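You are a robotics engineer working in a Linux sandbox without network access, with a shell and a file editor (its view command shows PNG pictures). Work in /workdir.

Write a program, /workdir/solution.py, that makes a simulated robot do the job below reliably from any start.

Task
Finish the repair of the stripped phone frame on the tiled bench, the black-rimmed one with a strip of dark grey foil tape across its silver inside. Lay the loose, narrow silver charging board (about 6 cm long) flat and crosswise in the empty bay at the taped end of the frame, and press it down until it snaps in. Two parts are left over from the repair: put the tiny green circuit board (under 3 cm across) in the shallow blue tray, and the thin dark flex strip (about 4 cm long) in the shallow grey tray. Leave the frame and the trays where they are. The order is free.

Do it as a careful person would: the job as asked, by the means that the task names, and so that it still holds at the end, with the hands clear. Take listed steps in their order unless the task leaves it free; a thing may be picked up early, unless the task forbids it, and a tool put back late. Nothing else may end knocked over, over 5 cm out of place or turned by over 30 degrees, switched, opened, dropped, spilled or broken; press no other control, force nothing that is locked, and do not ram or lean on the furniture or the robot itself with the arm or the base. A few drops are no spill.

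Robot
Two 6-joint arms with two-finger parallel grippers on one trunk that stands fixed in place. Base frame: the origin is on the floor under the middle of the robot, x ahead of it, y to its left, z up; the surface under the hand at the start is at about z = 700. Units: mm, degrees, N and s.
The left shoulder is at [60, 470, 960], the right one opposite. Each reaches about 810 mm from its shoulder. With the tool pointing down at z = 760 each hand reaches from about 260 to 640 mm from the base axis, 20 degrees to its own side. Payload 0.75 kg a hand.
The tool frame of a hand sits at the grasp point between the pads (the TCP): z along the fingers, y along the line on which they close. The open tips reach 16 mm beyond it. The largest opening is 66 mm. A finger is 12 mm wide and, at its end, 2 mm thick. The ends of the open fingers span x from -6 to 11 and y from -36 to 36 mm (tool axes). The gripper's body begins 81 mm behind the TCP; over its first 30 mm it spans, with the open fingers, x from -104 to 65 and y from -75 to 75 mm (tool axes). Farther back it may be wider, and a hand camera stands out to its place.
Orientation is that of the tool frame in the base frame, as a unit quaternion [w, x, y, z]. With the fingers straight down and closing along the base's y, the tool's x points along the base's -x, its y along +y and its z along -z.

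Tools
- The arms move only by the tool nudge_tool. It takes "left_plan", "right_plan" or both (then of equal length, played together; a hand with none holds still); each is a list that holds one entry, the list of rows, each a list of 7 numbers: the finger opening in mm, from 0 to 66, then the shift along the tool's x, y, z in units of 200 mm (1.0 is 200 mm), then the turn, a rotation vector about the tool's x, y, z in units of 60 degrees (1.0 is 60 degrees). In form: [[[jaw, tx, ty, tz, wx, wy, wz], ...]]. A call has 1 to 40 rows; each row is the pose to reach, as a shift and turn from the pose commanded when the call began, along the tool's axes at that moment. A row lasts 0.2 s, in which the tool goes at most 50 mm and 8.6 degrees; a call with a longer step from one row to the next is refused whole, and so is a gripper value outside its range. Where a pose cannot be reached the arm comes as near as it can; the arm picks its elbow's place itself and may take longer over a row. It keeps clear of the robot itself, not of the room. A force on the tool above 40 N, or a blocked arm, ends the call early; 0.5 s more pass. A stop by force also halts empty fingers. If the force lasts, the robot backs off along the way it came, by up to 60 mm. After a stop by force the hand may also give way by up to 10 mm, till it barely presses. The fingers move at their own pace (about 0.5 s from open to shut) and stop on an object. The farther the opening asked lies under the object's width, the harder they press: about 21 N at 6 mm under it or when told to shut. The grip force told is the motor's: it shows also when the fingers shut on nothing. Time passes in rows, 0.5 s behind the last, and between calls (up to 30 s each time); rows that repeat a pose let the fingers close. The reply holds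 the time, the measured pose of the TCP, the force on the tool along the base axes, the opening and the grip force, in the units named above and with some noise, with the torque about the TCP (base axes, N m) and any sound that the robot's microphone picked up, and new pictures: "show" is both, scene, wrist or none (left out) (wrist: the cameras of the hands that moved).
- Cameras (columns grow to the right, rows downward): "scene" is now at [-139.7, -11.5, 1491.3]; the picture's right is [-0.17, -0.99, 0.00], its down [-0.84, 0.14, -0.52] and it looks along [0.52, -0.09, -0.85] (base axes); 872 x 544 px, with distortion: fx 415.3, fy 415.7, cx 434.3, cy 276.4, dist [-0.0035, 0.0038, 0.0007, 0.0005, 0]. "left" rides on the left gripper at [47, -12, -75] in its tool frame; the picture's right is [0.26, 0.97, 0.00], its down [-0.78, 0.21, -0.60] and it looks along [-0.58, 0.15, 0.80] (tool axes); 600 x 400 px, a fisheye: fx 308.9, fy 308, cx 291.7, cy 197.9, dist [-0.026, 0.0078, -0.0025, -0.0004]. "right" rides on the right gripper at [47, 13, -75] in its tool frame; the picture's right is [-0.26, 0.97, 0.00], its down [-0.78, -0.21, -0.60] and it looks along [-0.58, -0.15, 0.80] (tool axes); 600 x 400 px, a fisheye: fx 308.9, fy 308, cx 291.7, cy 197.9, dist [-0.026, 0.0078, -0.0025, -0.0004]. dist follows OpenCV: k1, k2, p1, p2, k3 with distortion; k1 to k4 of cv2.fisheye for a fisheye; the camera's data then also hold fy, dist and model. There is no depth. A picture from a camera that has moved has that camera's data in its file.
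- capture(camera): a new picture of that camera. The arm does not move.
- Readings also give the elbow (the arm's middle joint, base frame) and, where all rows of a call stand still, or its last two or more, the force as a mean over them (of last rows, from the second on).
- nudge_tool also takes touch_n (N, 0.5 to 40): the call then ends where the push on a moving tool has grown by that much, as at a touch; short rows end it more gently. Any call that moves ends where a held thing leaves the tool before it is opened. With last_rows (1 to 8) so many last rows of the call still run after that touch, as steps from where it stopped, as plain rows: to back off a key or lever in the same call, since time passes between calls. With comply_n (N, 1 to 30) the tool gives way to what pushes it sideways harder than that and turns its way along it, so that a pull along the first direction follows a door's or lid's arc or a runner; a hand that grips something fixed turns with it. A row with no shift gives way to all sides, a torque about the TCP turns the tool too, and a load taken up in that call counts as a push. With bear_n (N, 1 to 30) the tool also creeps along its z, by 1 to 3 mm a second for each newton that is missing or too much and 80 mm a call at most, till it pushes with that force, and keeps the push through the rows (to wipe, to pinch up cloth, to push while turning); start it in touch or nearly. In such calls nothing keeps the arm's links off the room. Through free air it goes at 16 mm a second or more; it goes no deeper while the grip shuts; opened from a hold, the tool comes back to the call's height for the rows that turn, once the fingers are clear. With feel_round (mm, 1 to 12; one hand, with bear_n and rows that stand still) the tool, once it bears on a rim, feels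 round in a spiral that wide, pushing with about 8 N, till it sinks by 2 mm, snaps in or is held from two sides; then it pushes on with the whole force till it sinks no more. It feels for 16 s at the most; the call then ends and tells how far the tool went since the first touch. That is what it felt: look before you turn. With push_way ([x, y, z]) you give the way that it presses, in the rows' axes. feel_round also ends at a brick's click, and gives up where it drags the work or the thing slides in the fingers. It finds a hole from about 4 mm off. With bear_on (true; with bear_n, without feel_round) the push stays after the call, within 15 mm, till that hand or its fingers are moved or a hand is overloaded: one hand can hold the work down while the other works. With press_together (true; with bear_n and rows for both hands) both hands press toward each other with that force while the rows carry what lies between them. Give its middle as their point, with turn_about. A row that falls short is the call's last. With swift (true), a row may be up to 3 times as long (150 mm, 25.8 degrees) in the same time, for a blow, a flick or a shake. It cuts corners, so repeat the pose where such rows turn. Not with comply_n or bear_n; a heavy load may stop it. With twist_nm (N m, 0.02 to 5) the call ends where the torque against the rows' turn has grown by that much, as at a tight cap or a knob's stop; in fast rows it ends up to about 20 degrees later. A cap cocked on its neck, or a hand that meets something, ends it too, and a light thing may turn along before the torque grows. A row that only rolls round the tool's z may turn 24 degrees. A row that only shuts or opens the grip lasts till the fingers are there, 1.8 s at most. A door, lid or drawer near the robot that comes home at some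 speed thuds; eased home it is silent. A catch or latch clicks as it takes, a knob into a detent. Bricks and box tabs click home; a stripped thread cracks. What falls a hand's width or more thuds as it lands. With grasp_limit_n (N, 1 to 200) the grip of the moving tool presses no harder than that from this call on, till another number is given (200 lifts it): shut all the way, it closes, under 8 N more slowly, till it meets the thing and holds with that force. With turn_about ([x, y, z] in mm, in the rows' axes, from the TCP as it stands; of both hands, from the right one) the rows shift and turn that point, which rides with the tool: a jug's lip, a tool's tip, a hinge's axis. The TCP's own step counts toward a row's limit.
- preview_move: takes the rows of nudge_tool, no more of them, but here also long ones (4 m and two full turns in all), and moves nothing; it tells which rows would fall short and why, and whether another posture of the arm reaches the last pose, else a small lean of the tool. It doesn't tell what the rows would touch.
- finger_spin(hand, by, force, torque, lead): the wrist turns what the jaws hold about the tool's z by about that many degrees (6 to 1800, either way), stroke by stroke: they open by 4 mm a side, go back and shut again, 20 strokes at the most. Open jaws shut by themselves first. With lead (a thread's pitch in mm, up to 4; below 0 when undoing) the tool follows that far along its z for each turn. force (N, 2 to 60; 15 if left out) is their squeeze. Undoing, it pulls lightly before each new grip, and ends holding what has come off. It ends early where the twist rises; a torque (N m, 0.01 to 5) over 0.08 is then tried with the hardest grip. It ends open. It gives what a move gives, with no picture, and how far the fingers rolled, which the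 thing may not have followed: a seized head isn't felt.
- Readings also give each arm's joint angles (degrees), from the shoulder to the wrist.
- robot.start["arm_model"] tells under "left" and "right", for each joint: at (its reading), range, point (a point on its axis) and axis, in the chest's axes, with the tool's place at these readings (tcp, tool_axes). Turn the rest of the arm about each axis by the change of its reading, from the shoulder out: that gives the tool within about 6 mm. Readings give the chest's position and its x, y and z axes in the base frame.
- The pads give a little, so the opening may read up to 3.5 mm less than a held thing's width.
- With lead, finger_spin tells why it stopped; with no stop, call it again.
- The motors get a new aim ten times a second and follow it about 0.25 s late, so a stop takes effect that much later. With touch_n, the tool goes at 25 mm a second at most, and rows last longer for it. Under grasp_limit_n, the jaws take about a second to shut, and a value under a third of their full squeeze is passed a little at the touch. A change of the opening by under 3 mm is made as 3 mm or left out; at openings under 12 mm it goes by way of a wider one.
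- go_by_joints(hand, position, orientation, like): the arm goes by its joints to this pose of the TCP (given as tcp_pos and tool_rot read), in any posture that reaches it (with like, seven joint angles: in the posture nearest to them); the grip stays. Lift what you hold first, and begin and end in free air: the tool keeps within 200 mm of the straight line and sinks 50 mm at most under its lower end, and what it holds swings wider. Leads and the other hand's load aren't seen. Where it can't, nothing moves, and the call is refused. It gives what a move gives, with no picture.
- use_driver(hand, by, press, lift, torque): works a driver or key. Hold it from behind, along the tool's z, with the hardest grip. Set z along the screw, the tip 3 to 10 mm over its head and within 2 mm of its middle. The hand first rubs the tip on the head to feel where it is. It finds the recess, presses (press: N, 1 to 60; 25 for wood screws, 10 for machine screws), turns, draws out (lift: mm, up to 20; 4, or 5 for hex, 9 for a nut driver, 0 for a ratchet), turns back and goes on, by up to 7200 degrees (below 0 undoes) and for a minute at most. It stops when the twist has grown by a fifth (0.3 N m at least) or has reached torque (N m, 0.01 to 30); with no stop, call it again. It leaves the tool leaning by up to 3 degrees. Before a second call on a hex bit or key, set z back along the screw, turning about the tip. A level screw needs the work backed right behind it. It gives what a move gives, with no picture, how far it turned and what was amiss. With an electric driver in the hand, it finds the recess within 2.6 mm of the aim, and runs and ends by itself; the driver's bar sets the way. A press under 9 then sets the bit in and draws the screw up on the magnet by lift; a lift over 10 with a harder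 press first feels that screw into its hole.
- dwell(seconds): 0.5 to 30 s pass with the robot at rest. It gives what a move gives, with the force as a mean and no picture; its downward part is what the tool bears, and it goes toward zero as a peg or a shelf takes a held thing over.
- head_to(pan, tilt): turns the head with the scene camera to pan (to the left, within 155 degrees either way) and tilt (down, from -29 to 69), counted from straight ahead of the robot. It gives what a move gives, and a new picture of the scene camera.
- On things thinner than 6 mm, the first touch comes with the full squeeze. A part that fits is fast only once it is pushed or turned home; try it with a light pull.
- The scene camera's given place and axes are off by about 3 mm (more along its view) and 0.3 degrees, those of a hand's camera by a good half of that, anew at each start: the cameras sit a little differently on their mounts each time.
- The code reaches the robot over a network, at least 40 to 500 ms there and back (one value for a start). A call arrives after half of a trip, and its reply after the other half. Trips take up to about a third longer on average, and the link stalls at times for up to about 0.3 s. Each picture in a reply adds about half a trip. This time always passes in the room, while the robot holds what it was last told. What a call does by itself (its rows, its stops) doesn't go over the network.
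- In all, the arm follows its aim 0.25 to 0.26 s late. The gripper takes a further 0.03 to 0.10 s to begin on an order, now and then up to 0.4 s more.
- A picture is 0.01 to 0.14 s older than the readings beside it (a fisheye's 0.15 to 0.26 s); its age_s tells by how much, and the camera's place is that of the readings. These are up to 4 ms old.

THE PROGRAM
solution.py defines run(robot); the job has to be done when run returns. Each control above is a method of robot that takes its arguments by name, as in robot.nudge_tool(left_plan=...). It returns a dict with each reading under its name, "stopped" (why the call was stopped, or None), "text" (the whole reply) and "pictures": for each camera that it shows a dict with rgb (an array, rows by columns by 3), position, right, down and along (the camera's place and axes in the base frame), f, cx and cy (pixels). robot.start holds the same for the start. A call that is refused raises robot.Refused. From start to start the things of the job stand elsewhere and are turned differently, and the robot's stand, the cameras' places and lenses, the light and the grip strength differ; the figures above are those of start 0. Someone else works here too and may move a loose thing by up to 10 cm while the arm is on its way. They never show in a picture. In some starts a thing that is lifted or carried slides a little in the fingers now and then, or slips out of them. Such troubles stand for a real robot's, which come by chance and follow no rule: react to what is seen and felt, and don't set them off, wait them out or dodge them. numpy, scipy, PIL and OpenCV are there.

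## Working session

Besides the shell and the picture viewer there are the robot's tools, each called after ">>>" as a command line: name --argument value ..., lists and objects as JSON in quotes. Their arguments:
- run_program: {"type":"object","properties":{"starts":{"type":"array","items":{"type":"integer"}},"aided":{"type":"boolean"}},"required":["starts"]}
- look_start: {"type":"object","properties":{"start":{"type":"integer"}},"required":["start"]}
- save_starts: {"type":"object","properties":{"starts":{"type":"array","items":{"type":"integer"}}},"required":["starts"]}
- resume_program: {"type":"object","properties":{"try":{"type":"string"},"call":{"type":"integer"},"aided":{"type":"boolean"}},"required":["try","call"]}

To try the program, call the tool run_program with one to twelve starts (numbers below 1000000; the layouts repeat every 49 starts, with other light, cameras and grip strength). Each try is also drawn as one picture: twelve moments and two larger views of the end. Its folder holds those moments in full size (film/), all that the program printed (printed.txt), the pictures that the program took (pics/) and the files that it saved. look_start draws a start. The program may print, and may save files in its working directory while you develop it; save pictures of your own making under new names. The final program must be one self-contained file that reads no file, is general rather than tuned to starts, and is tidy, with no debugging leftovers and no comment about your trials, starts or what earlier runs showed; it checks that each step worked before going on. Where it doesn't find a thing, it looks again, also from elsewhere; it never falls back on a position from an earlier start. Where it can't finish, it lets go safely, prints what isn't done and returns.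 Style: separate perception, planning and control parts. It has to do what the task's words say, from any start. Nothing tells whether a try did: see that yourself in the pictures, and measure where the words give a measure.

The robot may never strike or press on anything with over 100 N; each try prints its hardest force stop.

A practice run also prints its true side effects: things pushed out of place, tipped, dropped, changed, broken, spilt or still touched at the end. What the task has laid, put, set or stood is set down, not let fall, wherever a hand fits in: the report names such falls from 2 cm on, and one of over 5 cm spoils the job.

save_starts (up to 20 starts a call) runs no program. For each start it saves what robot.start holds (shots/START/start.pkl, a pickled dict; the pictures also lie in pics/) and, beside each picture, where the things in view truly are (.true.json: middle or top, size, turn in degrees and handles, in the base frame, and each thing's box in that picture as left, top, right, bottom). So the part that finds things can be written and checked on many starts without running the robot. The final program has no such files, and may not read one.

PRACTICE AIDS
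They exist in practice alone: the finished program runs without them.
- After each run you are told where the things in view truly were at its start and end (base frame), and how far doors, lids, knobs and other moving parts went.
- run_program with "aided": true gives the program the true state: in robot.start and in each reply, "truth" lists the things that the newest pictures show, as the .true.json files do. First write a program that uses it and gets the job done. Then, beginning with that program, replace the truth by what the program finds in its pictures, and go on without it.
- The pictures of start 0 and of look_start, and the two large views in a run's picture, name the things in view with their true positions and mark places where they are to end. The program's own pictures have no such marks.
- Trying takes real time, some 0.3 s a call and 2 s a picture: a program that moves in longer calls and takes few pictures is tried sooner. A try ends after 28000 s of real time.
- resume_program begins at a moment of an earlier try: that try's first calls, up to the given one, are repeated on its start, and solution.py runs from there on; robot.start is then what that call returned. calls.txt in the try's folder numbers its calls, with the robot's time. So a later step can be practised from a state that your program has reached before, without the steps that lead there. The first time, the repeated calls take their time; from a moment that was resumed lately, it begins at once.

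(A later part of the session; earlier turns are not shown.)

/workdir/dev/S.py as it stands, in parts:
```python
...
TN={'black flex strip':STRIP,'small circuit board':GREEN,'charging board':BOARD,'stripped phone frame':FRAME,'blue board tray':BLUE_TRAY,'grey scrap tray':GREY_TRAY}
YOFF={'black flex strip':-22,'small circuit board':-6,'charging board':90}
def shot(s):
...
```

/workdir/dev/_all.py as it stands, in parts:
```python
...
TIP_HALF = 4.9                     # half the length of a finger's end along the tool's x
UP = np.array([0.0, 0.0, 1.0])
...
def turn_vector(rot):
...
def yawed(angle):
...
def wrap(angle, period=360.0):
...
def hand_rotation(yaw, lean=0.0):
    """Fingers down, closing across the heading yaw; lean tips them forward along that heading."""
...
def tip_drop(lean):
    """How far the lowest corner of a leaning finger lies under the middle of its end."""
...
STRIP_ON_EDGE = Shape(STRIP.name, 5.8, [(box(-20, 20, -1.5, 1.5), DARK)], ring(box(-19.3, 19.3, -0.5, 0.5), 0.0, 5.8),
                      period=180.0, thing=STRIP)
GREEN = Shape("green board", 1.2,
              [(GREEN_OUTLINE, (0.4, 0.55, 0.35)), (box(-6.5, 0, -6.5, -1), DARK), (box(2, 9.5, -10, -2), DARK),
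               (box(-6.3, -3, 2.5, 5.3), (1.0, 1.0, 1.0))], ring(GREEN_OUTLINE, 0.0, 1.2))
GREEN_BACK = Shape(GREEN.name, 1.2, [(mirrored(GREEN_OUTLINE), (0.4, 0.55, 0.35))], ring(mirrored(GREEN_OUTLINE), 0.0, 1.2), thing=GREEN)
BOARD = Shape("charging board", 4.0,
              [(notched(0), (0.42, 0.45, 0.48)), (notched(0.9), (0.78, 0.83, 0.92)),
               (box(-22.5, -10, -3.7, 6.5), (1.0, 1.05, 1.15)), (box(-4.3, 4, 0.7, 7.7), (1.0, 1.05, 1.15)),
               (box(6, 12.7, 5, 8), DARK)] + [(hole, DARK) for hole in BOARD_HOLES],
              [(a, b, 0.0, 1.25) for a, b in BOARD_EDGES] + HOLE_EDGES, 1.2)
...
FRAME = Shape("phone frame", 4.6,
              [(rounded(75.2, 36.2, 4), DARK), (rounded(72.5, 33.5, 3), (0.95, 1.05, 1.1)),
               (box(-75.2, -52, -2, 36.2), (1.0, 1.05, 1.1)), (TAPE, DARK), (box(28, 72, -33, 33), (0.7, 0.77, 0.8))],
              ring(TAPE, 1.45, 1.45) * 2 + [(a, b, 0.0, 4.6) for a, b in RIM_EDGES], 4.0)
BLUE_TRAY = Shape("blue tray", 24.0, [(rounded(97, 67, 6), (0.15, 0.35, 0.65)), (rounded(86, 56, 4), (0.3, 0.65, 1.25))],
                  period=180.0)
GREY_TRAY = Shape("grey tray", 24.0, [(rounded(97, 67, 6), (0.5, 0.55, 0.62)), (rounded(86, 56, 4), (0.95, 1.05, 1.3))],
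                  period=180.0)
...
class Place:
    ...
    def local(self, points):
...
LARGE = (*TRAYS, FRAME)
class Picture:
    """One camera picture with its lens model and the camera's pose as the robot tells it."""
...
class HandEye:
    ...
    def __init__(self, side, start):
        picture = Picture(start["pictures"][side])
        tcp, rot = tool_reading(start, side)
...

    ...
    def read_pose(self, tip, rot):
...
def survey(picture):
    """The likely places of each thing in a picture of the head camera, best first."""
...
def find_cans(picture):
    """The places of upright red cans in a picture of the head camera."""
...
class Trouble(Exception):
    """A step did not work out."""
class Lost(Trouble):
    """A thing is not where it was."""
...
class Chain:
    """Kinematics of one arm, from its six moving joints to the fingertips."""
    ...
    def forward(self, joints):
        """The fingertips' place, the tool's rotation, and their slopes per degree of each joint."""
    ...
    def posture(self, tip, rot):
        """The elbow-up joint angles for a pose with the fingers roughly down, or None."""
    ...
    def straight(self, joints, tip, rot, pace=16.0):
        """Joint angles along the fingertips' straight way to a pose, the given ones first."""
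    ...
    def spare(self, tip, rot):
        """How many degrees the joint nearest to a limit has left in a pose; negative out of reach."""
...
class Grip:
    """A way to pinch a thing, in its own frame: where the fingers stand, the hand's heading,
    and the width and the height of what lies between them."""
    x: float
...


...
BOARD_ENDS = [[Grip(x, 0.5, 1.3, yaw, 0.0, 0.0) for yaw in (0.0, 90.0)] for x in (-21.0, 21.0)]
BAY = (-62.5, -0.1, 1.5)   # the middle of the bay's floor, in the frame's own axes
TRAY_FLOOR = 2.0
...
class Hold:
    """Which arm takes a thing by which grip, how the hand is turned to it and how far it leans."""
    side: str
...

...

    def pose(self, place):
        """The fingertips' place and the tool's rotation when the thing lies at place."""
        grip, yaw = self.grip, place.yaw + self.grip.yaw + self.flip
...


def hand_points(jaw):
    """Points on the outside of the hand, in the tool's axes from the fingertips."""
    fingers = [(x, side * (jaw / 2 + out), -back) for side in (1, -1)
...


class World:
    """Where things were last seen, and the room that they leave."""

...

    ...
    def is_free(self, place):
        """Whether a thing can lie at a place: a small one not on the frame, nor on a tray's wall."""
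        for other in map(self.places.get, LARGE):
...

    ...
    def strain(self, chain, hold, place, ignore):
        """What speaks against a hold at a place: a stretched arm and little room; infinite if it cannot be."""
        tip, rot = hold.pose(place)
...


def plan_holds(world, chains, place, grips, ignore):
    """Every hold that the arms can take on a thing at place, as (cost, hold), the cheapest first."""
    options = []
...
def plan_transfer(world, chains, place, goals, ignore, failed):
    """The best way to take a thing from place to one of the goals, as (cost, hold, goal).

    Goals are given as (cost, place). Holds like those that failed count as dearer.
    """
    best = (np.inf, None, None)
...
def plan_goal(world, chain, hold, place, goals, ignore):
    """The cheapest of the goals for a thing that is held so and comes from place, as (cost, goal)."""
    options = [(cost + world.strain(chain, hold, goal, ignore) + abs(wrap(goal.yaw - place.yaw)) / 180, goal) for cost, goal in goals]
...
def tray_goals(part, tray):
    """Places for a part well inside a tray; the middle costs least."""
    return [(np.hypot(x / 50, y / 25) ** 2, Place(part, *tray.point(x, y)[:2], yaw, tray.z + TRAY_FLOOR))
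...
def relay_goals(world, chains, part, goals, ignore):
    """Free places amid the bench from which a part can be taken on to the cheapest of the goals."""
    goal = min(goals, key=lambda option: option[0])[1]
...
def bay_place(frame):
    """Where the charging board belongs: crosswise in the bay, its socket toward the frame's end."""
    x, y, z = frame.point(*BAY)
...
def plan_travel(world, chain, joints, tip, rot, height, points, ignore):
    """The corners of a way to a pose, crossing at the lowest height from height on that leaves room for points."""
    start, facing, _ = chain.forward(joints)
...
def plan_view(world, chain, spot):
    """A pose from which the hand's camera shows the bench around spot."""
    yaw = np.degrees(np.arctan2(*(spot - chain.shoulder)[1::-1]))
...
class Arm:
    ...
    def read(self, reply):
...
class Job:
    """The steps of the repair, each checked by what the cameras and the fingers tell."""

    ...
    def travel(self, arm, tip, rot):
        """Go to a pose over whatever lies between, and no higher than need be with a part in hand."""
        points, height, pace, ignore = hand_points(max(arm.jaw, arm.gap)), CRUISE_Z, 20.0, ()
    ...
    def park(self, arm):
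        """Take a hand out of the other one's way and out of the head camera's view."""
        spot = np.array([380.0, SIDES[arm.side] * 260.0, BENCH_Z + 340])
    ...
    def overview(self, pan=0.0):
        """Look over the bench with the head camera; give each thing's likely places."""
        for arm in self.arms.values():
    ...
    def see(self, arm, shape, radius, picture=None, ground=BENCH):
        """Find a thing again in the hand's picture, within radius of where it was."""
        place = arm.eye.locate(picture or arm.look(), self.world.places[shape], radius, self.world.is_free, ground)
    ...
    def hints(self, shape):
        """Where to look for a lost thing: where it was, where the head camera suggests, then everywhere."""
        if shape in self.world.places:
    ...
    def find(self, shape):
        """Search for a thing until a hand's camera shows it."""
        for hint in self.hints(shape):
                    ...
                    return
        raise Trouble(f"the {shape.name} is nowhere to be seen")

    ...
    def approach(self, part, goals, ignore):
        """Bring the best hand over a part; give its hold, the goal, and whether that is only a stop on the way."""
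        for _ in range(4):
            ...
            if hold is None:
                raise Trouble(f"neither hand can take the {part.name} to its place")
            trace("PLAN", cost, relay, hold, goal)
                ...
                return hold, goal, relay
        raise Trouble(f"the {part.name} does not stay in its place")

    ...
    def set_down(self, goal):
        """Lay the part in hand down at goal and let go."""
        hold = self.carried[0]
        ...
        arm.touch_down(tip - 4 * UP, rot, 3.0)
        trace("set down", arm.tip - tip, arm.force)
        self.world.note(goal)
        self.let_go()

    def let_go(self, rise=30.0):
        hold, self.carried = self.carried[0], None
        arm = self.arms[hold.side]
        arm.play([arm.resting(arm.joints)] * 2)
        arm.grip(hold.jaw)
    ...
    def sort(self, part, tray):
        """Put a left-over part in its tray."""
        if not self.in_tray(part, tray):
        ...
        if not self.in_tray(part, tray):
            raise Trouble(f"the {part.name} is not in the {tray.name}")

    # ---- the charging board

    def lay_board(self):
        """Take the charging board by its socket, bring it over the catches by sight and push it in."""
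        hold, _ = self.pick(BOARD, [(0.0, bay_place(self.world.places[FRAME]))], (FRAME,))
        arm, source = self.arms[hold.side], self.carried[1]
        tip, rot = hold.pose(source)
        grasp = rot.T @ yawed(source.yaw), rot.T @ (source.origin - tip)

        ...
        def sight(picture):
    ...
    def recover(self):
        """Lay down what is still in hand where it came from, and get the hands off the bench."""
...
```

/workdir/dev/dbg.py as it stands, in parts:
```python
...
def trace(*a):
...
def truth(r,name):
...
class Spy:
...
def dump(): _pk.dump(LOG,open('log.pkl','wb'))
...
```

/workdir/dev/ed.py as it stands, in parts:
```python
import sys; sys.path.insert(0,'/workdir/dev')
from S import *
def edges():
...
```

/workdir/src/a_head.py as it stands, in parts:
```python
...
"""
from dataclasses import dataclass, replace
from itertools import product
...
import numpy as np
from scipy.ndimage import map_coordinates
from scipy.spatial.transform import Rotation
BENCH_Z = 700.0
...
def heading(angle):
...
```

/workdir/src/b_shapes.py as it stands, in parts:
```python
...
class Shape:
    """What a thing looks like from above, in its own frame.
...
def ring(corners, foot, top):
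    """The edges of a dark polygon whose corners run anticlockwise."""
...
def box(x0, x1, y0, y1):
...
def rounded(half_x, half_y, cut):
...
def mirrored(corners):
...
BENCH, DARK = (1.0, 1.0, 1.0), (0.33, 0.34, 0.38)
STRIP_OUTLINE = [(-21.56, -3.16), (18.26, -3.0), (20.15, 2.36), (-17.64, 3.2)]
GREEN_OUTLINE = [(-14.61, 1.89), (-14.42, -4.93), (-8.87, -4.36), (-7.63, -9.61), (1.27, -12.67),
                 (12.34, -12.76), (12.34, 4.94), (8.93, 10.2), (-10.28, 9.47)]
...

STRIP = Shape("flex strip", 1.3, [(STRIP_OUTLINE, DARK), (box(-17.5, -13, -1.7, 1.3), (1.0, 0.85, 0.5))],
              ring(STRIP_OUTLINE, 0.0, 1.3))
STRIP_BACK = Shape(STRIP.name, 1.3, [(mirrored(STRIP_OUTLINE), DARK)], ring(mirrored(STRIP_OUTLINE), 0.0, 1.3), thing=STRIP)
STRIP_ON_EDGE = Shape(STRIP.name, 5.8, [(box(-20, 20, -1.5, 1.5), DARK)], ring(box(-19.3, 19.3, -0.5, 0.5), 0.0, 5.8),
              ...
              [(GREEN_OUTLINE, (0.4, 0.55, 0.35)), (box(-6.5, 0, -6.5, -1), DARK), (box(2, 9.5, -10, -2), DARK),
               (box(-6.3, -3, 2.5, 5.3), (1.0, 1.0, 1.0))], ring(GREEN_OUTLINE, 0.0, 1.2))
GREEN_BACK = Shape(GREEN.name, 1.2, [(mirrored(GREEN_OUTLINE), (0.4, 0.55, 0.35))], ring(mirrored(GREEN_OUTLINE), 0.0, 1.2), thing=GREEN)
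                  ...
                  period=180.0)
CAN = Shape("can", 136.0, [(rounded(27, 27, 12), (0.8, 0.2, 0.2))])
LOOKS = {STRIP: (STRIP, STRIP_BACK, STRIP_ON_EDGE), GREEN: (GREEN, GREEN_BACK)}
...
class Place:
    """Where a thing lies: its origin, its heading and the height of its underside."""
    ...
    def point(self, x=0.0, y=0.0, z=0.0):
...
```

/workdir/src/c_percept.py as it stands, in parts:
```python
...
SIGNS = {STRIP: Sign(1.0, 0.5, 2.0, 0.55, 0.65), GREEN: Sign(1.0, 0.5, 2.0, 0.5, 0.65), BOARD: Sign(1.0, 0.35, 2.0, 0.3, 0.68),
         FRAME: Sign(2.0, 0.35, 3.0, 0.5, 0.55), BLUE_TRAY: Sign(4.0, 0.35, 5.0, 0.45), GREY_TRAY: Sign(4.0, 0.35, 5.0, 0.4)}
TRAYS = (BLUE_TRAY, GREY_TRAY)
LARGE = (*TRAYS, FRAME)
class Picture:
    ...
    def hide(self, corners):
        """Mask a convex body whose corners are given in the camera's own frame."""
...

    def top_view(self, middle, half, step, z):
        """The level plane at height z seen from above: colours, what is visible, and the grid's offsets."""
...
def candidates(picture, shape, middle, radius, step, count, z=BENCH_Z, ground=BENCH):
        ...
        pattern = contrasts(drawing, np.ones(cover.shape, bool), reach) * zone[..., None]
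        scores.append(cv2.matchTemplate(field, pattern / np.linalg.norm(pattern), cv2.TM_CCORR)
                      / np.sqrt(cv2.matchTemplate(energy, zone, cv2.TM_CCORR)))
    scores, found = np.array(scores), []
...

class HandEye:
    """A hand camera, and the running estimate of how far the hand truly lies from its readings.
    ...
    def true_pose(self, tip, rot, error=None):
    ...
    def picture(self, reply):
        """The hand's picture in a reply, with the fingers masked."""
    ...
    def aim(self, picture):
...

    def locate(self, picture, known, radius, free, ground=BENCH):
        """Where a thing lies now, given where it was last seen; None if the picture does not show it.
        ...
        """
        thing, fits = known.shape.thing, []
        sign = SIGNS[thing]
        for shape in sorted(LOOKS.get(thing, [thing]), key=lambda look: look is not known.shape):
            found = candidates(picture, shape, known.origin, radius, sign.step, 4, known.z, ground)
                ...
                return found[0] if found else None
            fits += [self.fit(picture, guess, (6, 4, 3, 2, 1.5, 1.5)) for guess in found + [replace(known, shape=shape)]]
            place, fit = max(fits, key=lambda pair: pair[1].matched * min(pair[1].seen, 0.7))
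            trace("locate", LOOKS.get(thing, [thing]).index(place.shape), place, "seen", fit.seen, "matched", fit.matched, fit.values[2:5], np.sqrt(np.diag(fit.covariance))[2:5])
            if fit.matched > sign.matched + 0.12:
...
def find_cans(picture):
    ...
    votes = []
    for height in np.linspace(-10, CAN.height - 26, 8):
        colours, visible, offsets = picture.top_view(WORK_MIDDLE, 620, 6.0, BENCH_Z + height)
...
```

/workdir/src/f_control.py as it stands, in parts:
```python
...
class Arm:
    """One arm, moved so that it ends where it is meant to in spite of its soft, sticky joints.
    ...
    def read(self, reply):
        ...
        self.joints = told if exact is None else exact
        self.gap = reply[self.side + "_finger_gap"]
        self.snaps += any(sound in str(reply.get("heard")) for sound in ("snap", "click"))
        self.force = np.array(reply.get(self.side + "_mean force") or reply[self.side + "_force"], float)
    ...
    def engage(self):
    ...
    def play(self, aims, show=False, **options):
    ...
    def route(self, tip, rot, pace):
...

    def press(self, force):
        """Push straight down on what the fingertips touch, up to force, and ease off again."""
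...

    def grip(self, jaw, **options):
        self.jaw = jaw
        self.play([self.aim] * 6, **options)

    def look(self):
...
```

View /workdir/start0/pics/000_scene.png

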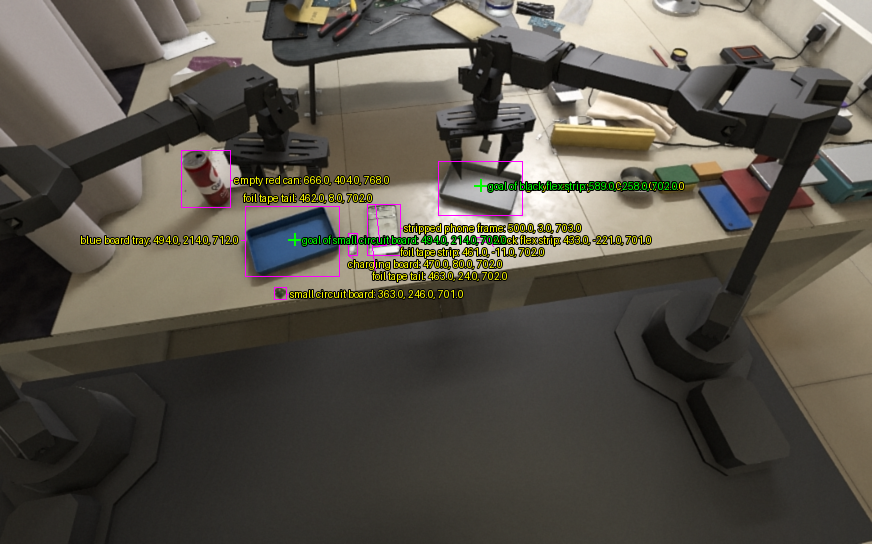

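```bash
cd /workdir; ls shots | tr '\n' ' '; cat dev/t4.py; python3 - <<'E'
import sys; sys.path.insert(0,'dev')
from S import *
import os
for s in sorted(int(x) for x in os.listdir('shots')):
    if s>=49: continue
    st,T=shot(s)
    print(s,' '.join(f"{n[:4]}({t['centre'][0]:.0f},{t['centre'][1]:.0f},{wrap(t['yaw']+YOFF.get(n,0)):.0f})" for n,t in T.items() if n in TN))
E
```

```text
0 1 10 11 12 13 14 15 16 17 18 19 2 3 4 5 6 7 8 9 from S import *
import time
for s in range(20):
    st,T=shot(s); W=World(); ch={k:Chain(k,st) for k in ('left','right')}
    for n,sh in TN.items():
        t=T.get(n); W.places[sh]=Place(sh,*t['centre'][:2],t['yaw']+YOFF.get(n,0))
    b=W.places[BOARD]; W.cans=[Place(CAN,b.x+196,b.y+324,0)]; o=[]; t0=time.time()
    for part,goals,ig in ((STRIP,tray_goals(STRIP,W.places[GREY_TRAY]),()),(GREEN,tray_goals(GREEN,W.places[BLUE_TRAY]),()),(BOARD,[(0,bay_place(W.places[FRAME]))],(FRAME,))):
        p=plan_transfer(W,ch,W.places[part],goals,ig)
        if p is None: o.append('NONE'); continue
        h,g=p; c=ch[h.side]
        o.append(f'{h.side[0]} g{GRIPS[part].index(h.grip)} lean{h.lean:3d} {c.stretch(*h.pose(W.places[part])):.0f}/{c.stretch(*h.pose(g)):.0f} q6 {c.posture(*h.pose(W.places[part]))[5]:4.0f}/{c.posture(*h.pose(g))[5]:4.0f}')
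    print(s,' | '.join(o),round(time.time()-t0,1))
0 stri(500,3,-2) smal(363,246,-130) blac(433,-221,68) char(470,80,0) blue(494,214,-76) grey(589,-258,62)
1 stri(474,-17,-27) smal(306,115,88) blac(314,-261,-147) char(370,80,0) grey(479,-368,-150) blue(500,170,-90)
2 stri(433,-86,74) smal(278,106,91) blac(350,-234,123) char(370,30,0) blue(479,150,-72) grey(461,-349,20)
3 stri(425,24,-17) smal(371,284,-158) blac(280,-149,104) char(370,180,0) blue(500,270,-90) grey(412,-234,3)
4 stri(446,4,-97) smal(446,303,94) blac(407,-140,-126) blue(541,210,91) char(420,130,0) grey(534,-223,-12)
5 stri(496,-62,-29) smal(317,104,93) blac(336,-265,-59) grey(489,-319,-96) blue(500,120,-90) char(370,30,0)
6 stri(425,-32,29) smal(306,148,44) blac(385,-192,147) grey(471,-375,-4) char(370,80,0) blue(500,170,-90)
7 stri(403,-36,-34) smal(319,261,-54) blac(280,-167,126) blue(478,253,2) grey(432,-257,-80) char(370,80,0)
8 stri(431,-6,-157) smal(310,190,23) blac(340,-128,-87) char(370,130,0) blue(496,256,-99) grey(487,-215,-51)
9 stri(414,-119,-32) smal(335,137,-87) blac(295,-322,-175) blue(480,112,97) char(370,30,0) grey(438,-385,14)
10 stri(413,16,-173) smal(317,232,-103) blac(331,-147,140) grey(489,-168,-83) char(370,130,0) blue(467,216,-174)
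11 stri(487,26,57) smal(313,185,-5) blac(347,-203,-145) blue(511,247,90) char(420,130,0) grey(539,-307,-178)
12 stri(497,-127,-43) smal(372,161,55) blac(317,-293,-107) grey(484,-334,-78) char(420,30,0) blue(550,120,-90)
13 stri(412,-19,64) smal(342,167,32) blac(288,-182,161) blue(440,230,-94) char(370,80,0) grey(453,-323,32)
14 stri(354,-51,-159) smal(262,240,-34) blac(276,-140,174) blue(453,138,89) char(320,80,0) grey(425,-277,-110)
15 stri(381,-30,8) smal(320,182,44) blac(375,-238,-58) grey(436,-359,166) blue(474,194,-85) char(370,30,0)
16 stri(486,-24,6) smal(346,166,151) blac(329,-174,123) char(420,130,0) blue(536,229,-97) grey(519,-283,-62)
17 stri(381,-132,69) smal(302,67,25) blac(272,-223,-141) grey(451,-376,-166) char(370,30,0) blue(499,102,-86)
18 stri(420,-69,-103) smal(335,198,46) blac(292,-241,-13) blue(463,188,87) char(370,30,0) grey(474,-348,-93)
19 stri(413,-134,-38) smal(260,66,-87) blac(272,-266,14) grey(455,-350,-109) char(320,30,0) blue(419,192,82)
```

```bash
cd /workdir; cp -r src src_v1; python3 - <<'E'
import re
def sub(path, old, new, count=1):
    s=open(path).read(); assert old in s,(path,old); open(path,'w').write(s.replace(old,new,count))
# head
sub('src/a_head.py','from dataclasses import dataclass, replace','from copy import copy\nfrom dataclasses import dataclass, replace')
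sub('src/a_head.py','from scipy.ndimage import map_coordinates','from scipy.ndimage import correlate1d, map_coordinates')
# shapes
sub('src/b_shapes.py','''GREEN_OUTLINE =''','''STRIP_PAD = [(-18.4, -0.1), (-13.7, 1.9), (-12.6, -1.1), (-17.2, -3.0)]
STRIP_EDGES, STRIP_BACK_EDGES = ring(STRIP_OUTLINE, 0.0, 1.3), ring(mirrored(STRIP_OUTLINE), 0.0, 1.3)
GREEN_LABEL = box(-6.6, -3.0, 2.6, 5.5)[::-1]
GREEN_OUTLINE =''')
sub('src/b_shapes.py','''STRIP = Shape("flex strip", 1.3, [(STRIP_OUTLINE, DARK), (box(-17.5, -13, -1.7, 1.3), (1.0, 0.85, 0.5))],
              ring(STRIP_OUTLINE, 0.0, 1.3))
STRIP_BACK = Shape(STRIP.name, 1.3, [(mirrored(STRIP_OUTLINE), DARK)], ring(mirrored(STRIP_OUTLINE), 0.0, 1.3), thing=STRIP)''',
'''STRIP = Shape("flex strip", 1.3, [(STRIP_OUTLINE, DARK), (STRIP_PAD, (1.0, 0.85, 0.5))],
              STRIP_EDGES + STRIP_EDGES[1::2] + ring(STRIP_PAD, 1.1, 1.1)[:2])
STRIP_BACK = Shape(STRIP.name, 1.3, [(mirrored(STRIP_OUTLINE), DARK)], STRIP_BACK_EDGES + STRIP_BACK_EDGES[1::2], thing=STRIP)''')
sub('src/b_shapes.py','''               (box(-6.3, -3, 2.5, 5.3), (1.0, 1.0, 1.0))], ring(GREEN_OUTLINE, 0.0, 1.2))''',
'''               (GREEN_LABEL, BENCH)], ring(GREEN_OUTLINE, 0.0, 1.2) + ring(GREEN_LABEL, 1.1, 1.1))''')
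sub('src/b_shapes.py','''CAN = Shape("can", 136.0, [(rounded(27, 27, 12), (0.8, 0.2, 0.2))])''',
'''CAN = Shape("can, with a margin", 144.0, [(rounded(42, 42, 18), (0.8, 0.2, 0.2))])
STAND = Shape("robot's stand, with a margin", 142.0, [(box(-500, 184, -900, 900), DARK)])''')
# perception
sub('src/c_percept.py','np.linspace(-10, CAN.height - 26, 8)','np.linspace(-10, 110, 8)')
sub('src/c_percept.py','''    def top_view(self''','''    def inside(self, edge):
        """The same picture with all that lies beyond the bench's front edge masked."""
        masked = copy(self)
        masked.hidden = self.hidden.copy()
        for y in self.eye[1] + np.arange(-120, 120, 30):
            patch = np.array([(*corner, BENCH_Z) for corner in box(edge - 40, edge, y, y + 30)])
            masked.hide((patch - self.eye) @ self.axes)
        return masked

    def top_view(self''')
sub('src/c_percept.py','''        scores.append(cv2.matchTemplate(field, pattern / np.linalg.norm(pattern), cv2.TM_CCORR)
                      / np.sqrt(cv2.matchTemplate(energy, zone, cv2.TM_CCORR)))''','''        pattern /= np.linalg.norm(pattern)
        shown = cv2.matchTemplate(visible.astype(np.float32), (pattern ** 2).sum(2), cv2.TM_CCORR) if picture.fisheye else 1.0
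        scores.append(cv2.matchTemplate(field, pattern, cv2.TM_CCORR)
                      / np.sqrt(cv2.matchTemplate(energy, zone, cv2.TM_CCORR) * np.maximum(shown, 0.55)))''')
sub('src/c_percept.py','''class HandEye:''','''def find_bench_edge(picture, y, low, high):
    """The bench's front edge between two values of x: where it crosses y and its slant in degrees, or None.

    Narrow strips of the top view vote for each sharp step in them, and the straight line with most votes wins.
    """
    step, middle = (picture.eye[2] - BENCH_Z) / 260, (low + high) / 2
    colours, visible, offsets = picture.top_view((middle, y), max(high - middle, 150 * step) + 12 * step, step, BENCH_Z)

    def strips(cells):
        return cells[:len(cells) // 8 * 8].reshape(-1, 8, *cells.shape[1:]).mean(1)

    seen = cv2.erode((strips(visible) == 1).astype(np.uint8), np.ones((1, 13), np.uint8)).astype(float)
    side = np.array([1.0, 1.0, 0.3, -0.2, -0.3, -0.27])
    sharp = (correlate1d(strips(np.log(colours + 12.0)), np.r_[-side[::-1], 0.0, side], axis=1) ** 2).sum(2)
    slants = np.arange(-12, 12.01, 0.2)
    cols = np.arange(len(offsets)) + np.outer(np.tan(np.radians(slants)), strips(offsets) / step)[..., None]
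    rows = np.broadcast_to(np.arange(len(seen))[:, None], cols.shape)
    votes, voters = (map_coordinates(cells, [rows, cols], order=1).sum(1) for cells in (seen * sharp / (sharp + 0.0225), seen))
    scores = votes / (voters + 3) * (np.abs(offsets) <= high - middle)
    k, col = np.unravel_index(scores.argmax(), scores.shape)
    # Where the bench's front face shows, its lower edge makes a second line a little farther out.
    inner = scores[max(0, k - 4):k + 5].max(0) * (offsets > offsets[col] + 2.5) * (offsets < offsets[col] + 12)
    crossing = middle + offsets[inner.argmax() if inner.max() > 0.8 * scores[k, col] else col]
    trace("edge", scores[k, col], middle + offsets[col], inner.max(), crossing, slants[k])
    return (crossing, slants[k]) if scores[k, col] > 0.5 else None


class HandEye:''')
sub('src/c_percept.py','''    def locate(self, picture''','''    def correct(self, index, change, doubt):
        """Take in a measurement, with so much doubt, by which one of the error's values should change."""
        gain = self.covariance[index] / (self.covariance[index, index] + doubt ** 2)
        self.error = self.error + gain * change
        self.covariance = self.covariance - np.outer(gain, self.covariance[index])

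    def bench_edge(self, picture, low, high):
        """The x of the bench's front edge, or None. The edge runs along y, and so tells the hand's heading."""
        self.aim(picture)
        tip = self.true_pose(picture.read_tip, picture.read_rot)[0]
        line = find_bench_edge(picture, tip[1], low, high)
        if line is None:
            return None
        self.correct(5, line[1], 0.8)
        self.aim(picture)
        return tip[0] + (line[0] - tip[0]) * np.cos(np.radians(line[1]))

    def locate(self, picture''')
sub('src/c_percept.py','''            fits += [self.fit(picture, guess, (6, 4, 3, 2, 1.5, 1.5)) for guess in found + [replace(known, shape=shape)]]
            place, fit = max(fits, key=lambda pair: pair[1].matched * min(pair[1].seen, 0.7))
''','''            fits += [self.fit(picture, guess, REACHES) for guess in found + [replace(known, shape=shape)]]
            place, fit = max(fits, key=merit)
            if thing is STRIP:   # its long sides also match when it is taken to lie farther along
                fits += [self.fit(picture, Place(shape, *place.point(shift)[:2], place.yaw + flip, place.z), REACHES)
                         for shift, flip in product((-5.0, 0.0, 5.0), (0.0, 180.0))]
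                place, fit = max(fits, key=merit)
''')
sub('src/c_percept.py','''        thing, fits = known.shape.thing, []
        sign = SIGNS[thing]
''','''        def merit(option):
            place, fit = option
            return fit.matched * min(fit.seen, 0.7) * (1.0 if place.shape is thing else 0.9)

        thing, fits = known.shape.thing, []
        sign = SIGNS[thing]
''')
sub('src/c_percept.py','''        for shape in sorted(LOOKS.get(thing, [thing]), key=lambda look: look is not known.shape):''','''        for shape in LOOKS.get(thing, [thing]):''')
sub('src/c_percept.py','''TRAYS = (''','''REACHES = (6, 4, 3, 2, 1.5, 1.5)   # pixels within which an edge is sought, round by round
TRAYS = (''')
E
cat > dev/t5.py <<'E'
import sys; sys.path.insert(0,'/workdir/dev')
from ed import *
import time
out={}
for s,t,side,E,y,p,err,cov,tip in edges():
    t0=time.time()
    lo,hi=(178,400) if 'far' in t else (E-22,E+22)
    r=find_bench_edge(p,tip[1],lo,hi)
    out.setdefault(t,[]).append(f'{s}{side[0]}:'+('None' if r is None else f'{r[0]-E:.1f}/{r[1]:.1f}'))
for t in out: print(t,' '.join(out[t]))
print(time.time()-t0)
E
python3 dev/t5.py
```

```text
far 0r:4.5/-1.2 0l:0.9/-9.0 14r:-3.9/3.6 14l:-11.4/-8.6 19r:-5.3/-0.0 19l:-11.1/1.0 3r:5.8/-1.6 3l:5.0/1.4 4r:1.9/-2.6 4l:1.2/-1.4 61r:2.7/1.0 61l:4.1/-0.8 66r:-4.0/-0.0 66l:7.3/4.0 9r:8.0/-0.0 9l:0.7/-4.2
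far2 0r:4.4/-1.2 0l:2.0/-9.2 14r:-1.6/4.4 14l:-2.9/-7.2 19r:-2.2/-0.0 19l:-3.9/-0.0 3r:5.4/-1.6 3l:3.0/1.6 4r:2.0/-2.4 4l:1.9/0.4 61r:2.7/0.8 61l:1.9/-1.2 66r:-2.1/-0.6 66l:4.1/4.6 9r:5.4/-0.6 9l:3.0/-3.8
near 0r:0.4/-0.8 0l:-1.7/-10.2 14r:0.0/5.0 14l:1.3/-7.0 19r:0.0/-0.0 19l:-0.5/-2.8 3r:0.4/-2.6 3l:1.8/2.8 4r:1.8/-2.4 4l:-0.4/-0.0 61r:-0.4/0.8 61l:-1.4/-1.6 66r:-0.4/0.4 66l:2.2/5.2 9r:0.0/-1.4 9l:1.8/-4.2
at 0r:-0.4/-1.2 0l:-1.3/-10.0 14r:0.0/4.4 14l:2.2/-6.4 19r:0.0/0.8 19l:0.0/-3.4 3r:0.0/-2.8 3l:-0.4/2.8 4r:-0.4/-2.6 4l:0.0/-0.0 61r:0.0/1.2 61l:-1.3/-1.6 66r:0.0/0.8 66l:2.6/5.4 9r:0.4/-1.2 9l:1.7/-4.0
0.1711721420288086
```

```bash
cd /workdir; cat > src/e_plan.py <<'E'
@dataclass(frozen=True)
class Grip:
    """A way to pinch a thing, in its own frame: where the fingers stand, the hand's heading,
    and the width and the height of what lies between them."""
    x: float
    y: float
    z: float
    yaw: float
    width: float
    depth: float
    cost: float = 0.0


@dataclass(frozen=True)
class Overhang:
    """How a thin part lies to be taken over the bench's edge, with its own x pointing out.

    Its origin stays inside the edge by inside, give or take slack, and its heading, which repeats after period,
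    is off by skew at most. The fingers pass the edge at margin. Turned between them, it lags by so many degrees.
    """
    inside: float
    slack: float
    period: float
    skew: float
    margin: float
    lag_left: float
    lag_right: float


GRIPS = {STRIP: [Grip(0.0, 0.0, 0.0, -0.5, 5.8, 1.3)],
         STRIP_BACK: [Grip(0.0, 0.0, 0.0, 0.5, 5.8, 1.3)],
         STRIP_ON_EDGE: [Grip(0.0, 0.0, 1.5, 0.0, 0.8, 4.0)],
         GREEN: [Grip(5.1, -1.3, 0.0, 0.0, 22.6, 1.2), Grip(-1.1, -1.5, 0.0, 90.0, 26.9, 1.2, 0.5)],
         GREEN_BACK: [Grip(5.1, 1.3, 0.0, 0.0, 22.6, 1.2), Grip(-1.1, 1.5, 0.0, 90.0, 26.9, 1.2, 0.5)],
         BOARD: [Grip(0.0, 4.0, 1.3, 90.0, 8.2, 2.7), Grip(0.0, 4.0, 1.3, 0.0, 7.0, 2.7, 1.0)]}
OVERHANGS = {STRIP: Overhang(9.0, 2.5, 180.0, 10.0, 1.5, 5.0, 5.0), STRIP_BACK: Overhang(9.0, 2.5, 180.0, 10.0, 1.5, 5.0, 5.0),
             GREEN: Overhang(5.2, 1.5, 360.0, 8.0, 0.8, 8.0, 19.0), GREEN_BACK: Overhang(5.2, 1.5, 360.0, 8.0, 0.8, 19.0, 8.0)}
BOARD_ENDS = [[Grip(x, 0.5, 1.3, yaw, 0.0, 0.0) for yaw in (0.0, 90.0)] for x in (-21.0, 21.0)]
BAY = (-62.5, -0.1, 1.5)   # the middle of the bay's floor, in the frame's own axes
BITE = 3.0                 # how far under the bench's top the fingers reach beside its edge
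FINGER_TAPER = 19.0        # degrees by which a finger's narrow side slants
TRAY_FLOOR = 2.0
MAX_STRETCH = 588.0


@dataclass(frozen=True)
class Hold:
    """Which arm takes a thing by which grip, how the hand is turned to it and how far it leans."""
    side: str
    grip: Grip
    flip: float
    lean: float

    @property
    def jaw(self):
        return self.grip.width + 9.0

    def pose(self, place):
        """The fingertips' place and the tool's rotation when the thing lies at place."""
        grip, yaw, lean = self.grip, place.yaw + self.grip.yaw + self.flip, np.radians(self.lean)
        ahead = np.sign(lean) * max(0.0, TIP_HALF * np.cos(lean) - grip.depth / max(2 * np.tan(abs(lean)), 1e-3))
        return place.point(grip.x, grip.y, grip.z + tip_drop(self.lean)) + ahead * heading(yaw), hand_rotation(yaw, self.lean)


def hand_points(jaw):
    """Points on the outside of the hand, in the tool's axes from the fingertips."""
    fingers = [(x, side * (jaw / 2 + out), -back) for side in (1, -1)
               for back, half, thick in ((0, 5, 2), (8, 7, 6), (16, 9, 10), (24, 12, 13), (50, 22, 23), (80, 34, 33))
               for x in (-half, half) for out in (0, thick)]
    body = [(x, y, -97) for x in (-32, 25) for y in (-75, -25, 25, 75)]
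    body += [(x, y, -100) for x in (-110, -70) for y in (-40, 0, 40)] + [(63, y, -90) for y in (-30, 0, 30)]
    return np.array(fingers + body, float)


class World:
    """Where things were last seen, and the room that they leave."""

    def __init__(self):
        self.places, self.cans = {}, []
        self.edge = None   # the x of the bench's front edge

    def note(self, place):
        self.places[place.shape.thing] = place

    def is_free(self, place):
        """Whether a thing can lie at a place: a small one not on the frame, nor on a tray's wall."""
        for other in map(self.places.get, LARGE):
            if other and place.shape not in LARGE:
                clearance = other.clearance(place.origin)
                if clearance < 2 and (other.shape is FRAME or place.z == BENCH_Z or clearance > -8):
                    return False
        return True

    def others(self, *ignore):
        return [place for place in (*self.places.values(), *self.cans) if place.shape.thing not in ignore]

    def room(self, points, ignore=()):
        """The least distance from points to anything but the bench."""
        gaps = []
        for place in (Place(STAND, 0.0, 0.0, 0.0), *self.others()):
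            if place.shape.thing not in ignore:
                level = place.clearance(points)
                if place.shape in TRAYS:
                    level = np.abs(level + 6) - 6
                gaps.append(np.maximum(level, points[:, 2] - place.z - place.shape.height))
        return float(np.min(gaps, initial=1000.0))

    def strain(self, chain, hold, place, ignore):
        """What speaks against a hold at a place: a stretched arm and little room; infinite if it cannot be."""
        tip, rot = hold.pose(place)
        stretch = max(chain.stretch(tip + lift * UP, rot) for lift in (0, 40))
        if stretch > MAX_STRETCH:
            return np.inf
        room = self.room(tip + hand_points(hold.jaw + 6) @ rot.T, ignore)
        return np.inf if room < -2 else (max(0, stretch - 535) / 22) ** 2 + (max(0, 15 - room) / 5) ** 2

    def slides_free(self, start, end):
        """Whether a part can slide straight from one place to another without nearing anything."""
        way = np.linspace(start.origin, end.origin, 2 + int(distance(start, end) / 12))
        points = way[:, None] + start.shape.corners()[::2] @ yawed(start.yaw).T
        gaps = [other.clearance(points).min(1) for other in self.others(start.shape.thing)]
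        return all(gap.min() >= min(10.0, gap[0] - 0.5) for gap in gaps)

    def elbow_room(self, place):
        """How far a part could turn freely at a place, in mm beyond its own radius."""
        gaps = [other.clearance(place.origin) for other in self.others(place.shape.thing)]
        return min(gaps + [place.x - self.edge]) - place.shape.radius


def distance(place, other):
    return np.hypot(place.x - other.x, place.y - other.y)


def cheapest_first(options):
    """Those of the options (cost, ...) that are possible at all, sorted by cost."""
    return sorted((option for option in options if option[0] < np.inf), key=lambda option: option[0])


def plan_holds(world, chains, place, grips, ignore):
    """Every hold that the arms can take on a thing at place, as (cost, hold), the cheapest first."""
    options = []
    for side, grip, flip, lean in product(chains, grips, (0.0, 180.0), range(-30, 31, 5)):
        hold = Hold(side, grip, flip, lean)
        cost = grip.cost + (lean / 12) ** 2 + world.strain(chains[side], hold, place, ignore)
        if cost < np.inf and (spare := chains[side].spare(*hold.pose(place))) > 6:
            options.append((cost + 20 / spare, hold))
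    return cheapest_first(options)


def plan_transfer(world, chains, place, goals, ignore, failed):
    """The best way to take a thing from place to one of the goals, as (cost, hold, goal).

    Goals are given as (cost, place). Holds like those that failed count as dearer.
    """
    best = (np.inf, None, None)
    for cost, hold in plan_holds(world, chains, place, GRIPS[place.shape], (place.shape.thing,)):
        cost += sum(1.5 for old in failed if (old.side, old.grip, old.flip) == (hold.side, hold.grip, hold.flip))
        if cost < best[0]:
            more, goal = plan_goal(world, chains[hold.side], hold, place, goals, (place.shape.thing, *ignore))
            best = min(best, (cost + more, hold, goal), key=lambda option: option[0])
    return best


def plan_goal(world, chain, hold, place, goals, ignore):
    """The cheapest of the goals for a thing that is held so and comes from place, as (cost, goal)."""
    options = [(cost + world.strain(chain, hold, goal, ignore) + abs(wrap(goal.yaw - place.yaw)) / 180, goal) for cost, goal in goals]
    for cost, goal in cheapest_first(options):
        if (spare := chain.spare(*hold.pose(goal))) > 6:
            return cost + 20 / spare, goal
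    return np.inf, None


def tray_goals(part, tray):
    """Places for a part well inside a tray; the middle costs least."""
    return [(np.hypot(x / 50, y / 25) ** 2, Place(part, *tray.point(x, y)[:2], yaw, tray.z + TRAY_FLOOR))
            for x, y, yaw in product((-40, 0, 40), (-15, 0, 15), range(0, 360, 30))]


def relay_goals(world, chains, part, goals, ignore):
    """Free places amid the bench from which a part can be taken on to the cheapest of the goals."""
    holds = plan_holds(world, chains, cheapest_first(goals)[0][1], GRIPS[part], (part, *ignore))[:6]
    relays = []
    for x, y in product(world.edge + np.array([70, 110, 150, 190]), range(-200, 201, 40)):
        if world.elbow_room(Place(part, x, y, 0.0)) > 20:
            for place in (Place(part, x, y, yaw) for yaw in range(0, 360, 30)):
                relays += [(cost + world.strain(chains[hold.side], hold, place, (part,)), place, hold) for cost, hold in holds]
    return [(cost, place) for cost, place, hold in cheapest_first(relays)[:200] if chains[hold.side].spare(*hold.pose(place)) > 20]


def bay_place(frame):
    """Where the charging board belongs: crosswise in the bay, its socket toward the frame's end."""
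    x, y, z = frame.point(*BAY)
    return Place(BOARD, x, y, frame.yaw + 90.0, z)


def plan_travel(world, chain, joints, tip, rot, height, points, ignore):
    """The corners of a way to a pose, crossing at the lowest height from height on that leaves room for points."""
    start, facing, _ = chain.forward(joints)
    for level in BENCH_Z + np.array([rise for rise in (14, 22, 35, 50, 70, 100, 145, 200) if rise >= height]):
        corners = [(np.r_[start[:2], max(start[2], level)], facing), (np.r_[tip[:2], max(tip[2], level)], rot)]
        begin = chain.posture(*corners[0])
        poses = map(chain.forward, chain.straight(joints if begin is None else begin, *corners[1]))
        if all(world.room(at + points @ turned.T, ignore) > 8 for at, turned, _ in poses):
            break
    return corners + [(tip, rot)]


def plan_view(world, chain, spot):
    """A pose from which the hand's camera shows the bench around spot."""
    yaw = np.degrees(np.arctan2(*(spot - chain.shoulder)[1::-1]))
    for back, height in product((40, 80, 120, 160, 0, -40), (90, 170)):
        tip, rot = np.r_[spot[:2], BENCH_Z + height] - back * heading(yaw), hand_rotation(yaw)
        if chain.stretch(tip, rot) < 560 and world.room(tip + hand_points(66.0) @ rot.T) > 8 and chain.spare(tip, rot) > 6:
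            return tip, rot
    return np.array([380.0, np.clip(spot[1], -260, 260), BENCH_Z + 200]), hand_rotation(0)


class EdgePlanner:
    """Plans, one step at a time, how a thin part is turned, slid over the bench's edge and taken there.

    Such a part shoots out of fingers that pinch it on the bench. Beside the edge they reach under it.
    """

    def __init__(self, world, chains, side, tray):
        self.world, self.chains, self.side, self.tray = world, chains, side, tray
        self.lean = -12.0

    def choose_lean(self, read_pose):
        """Take the least lean that keeps the hand off the robot's stand, both truly and by its readings."""
        for self.lean in np.arange(-12.0, -39.5, -1.0):
            place = Place(STRIP, self.world.edge + OVERHANGS[STRIP].inside, 0.0, 180.0)
            pose = self.bite(place).pose(place)
            if all(Place(STAND, 0.0, 0.0, 0.0).clearance(tip + hand_points(0.0) @ rot.T).min() > 0
                   for tip, rot in (pose, read_pose(*pose))):
                break

    @property
    def waiting_x(self):
        """Where a part waits while the hand looks at it and at the edge together."""
        return self.world.edge + 30.0 - self.lean / 2

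    def is_near(self, place):
        return place.x < self.waiting_x + 15

    def view(self, place):
        """The pose from which the hand's camera shows the edge and a part near it."""
        x = self.world.edge + np.clip(place.x - self.world.edge, 12.0, 22.0)
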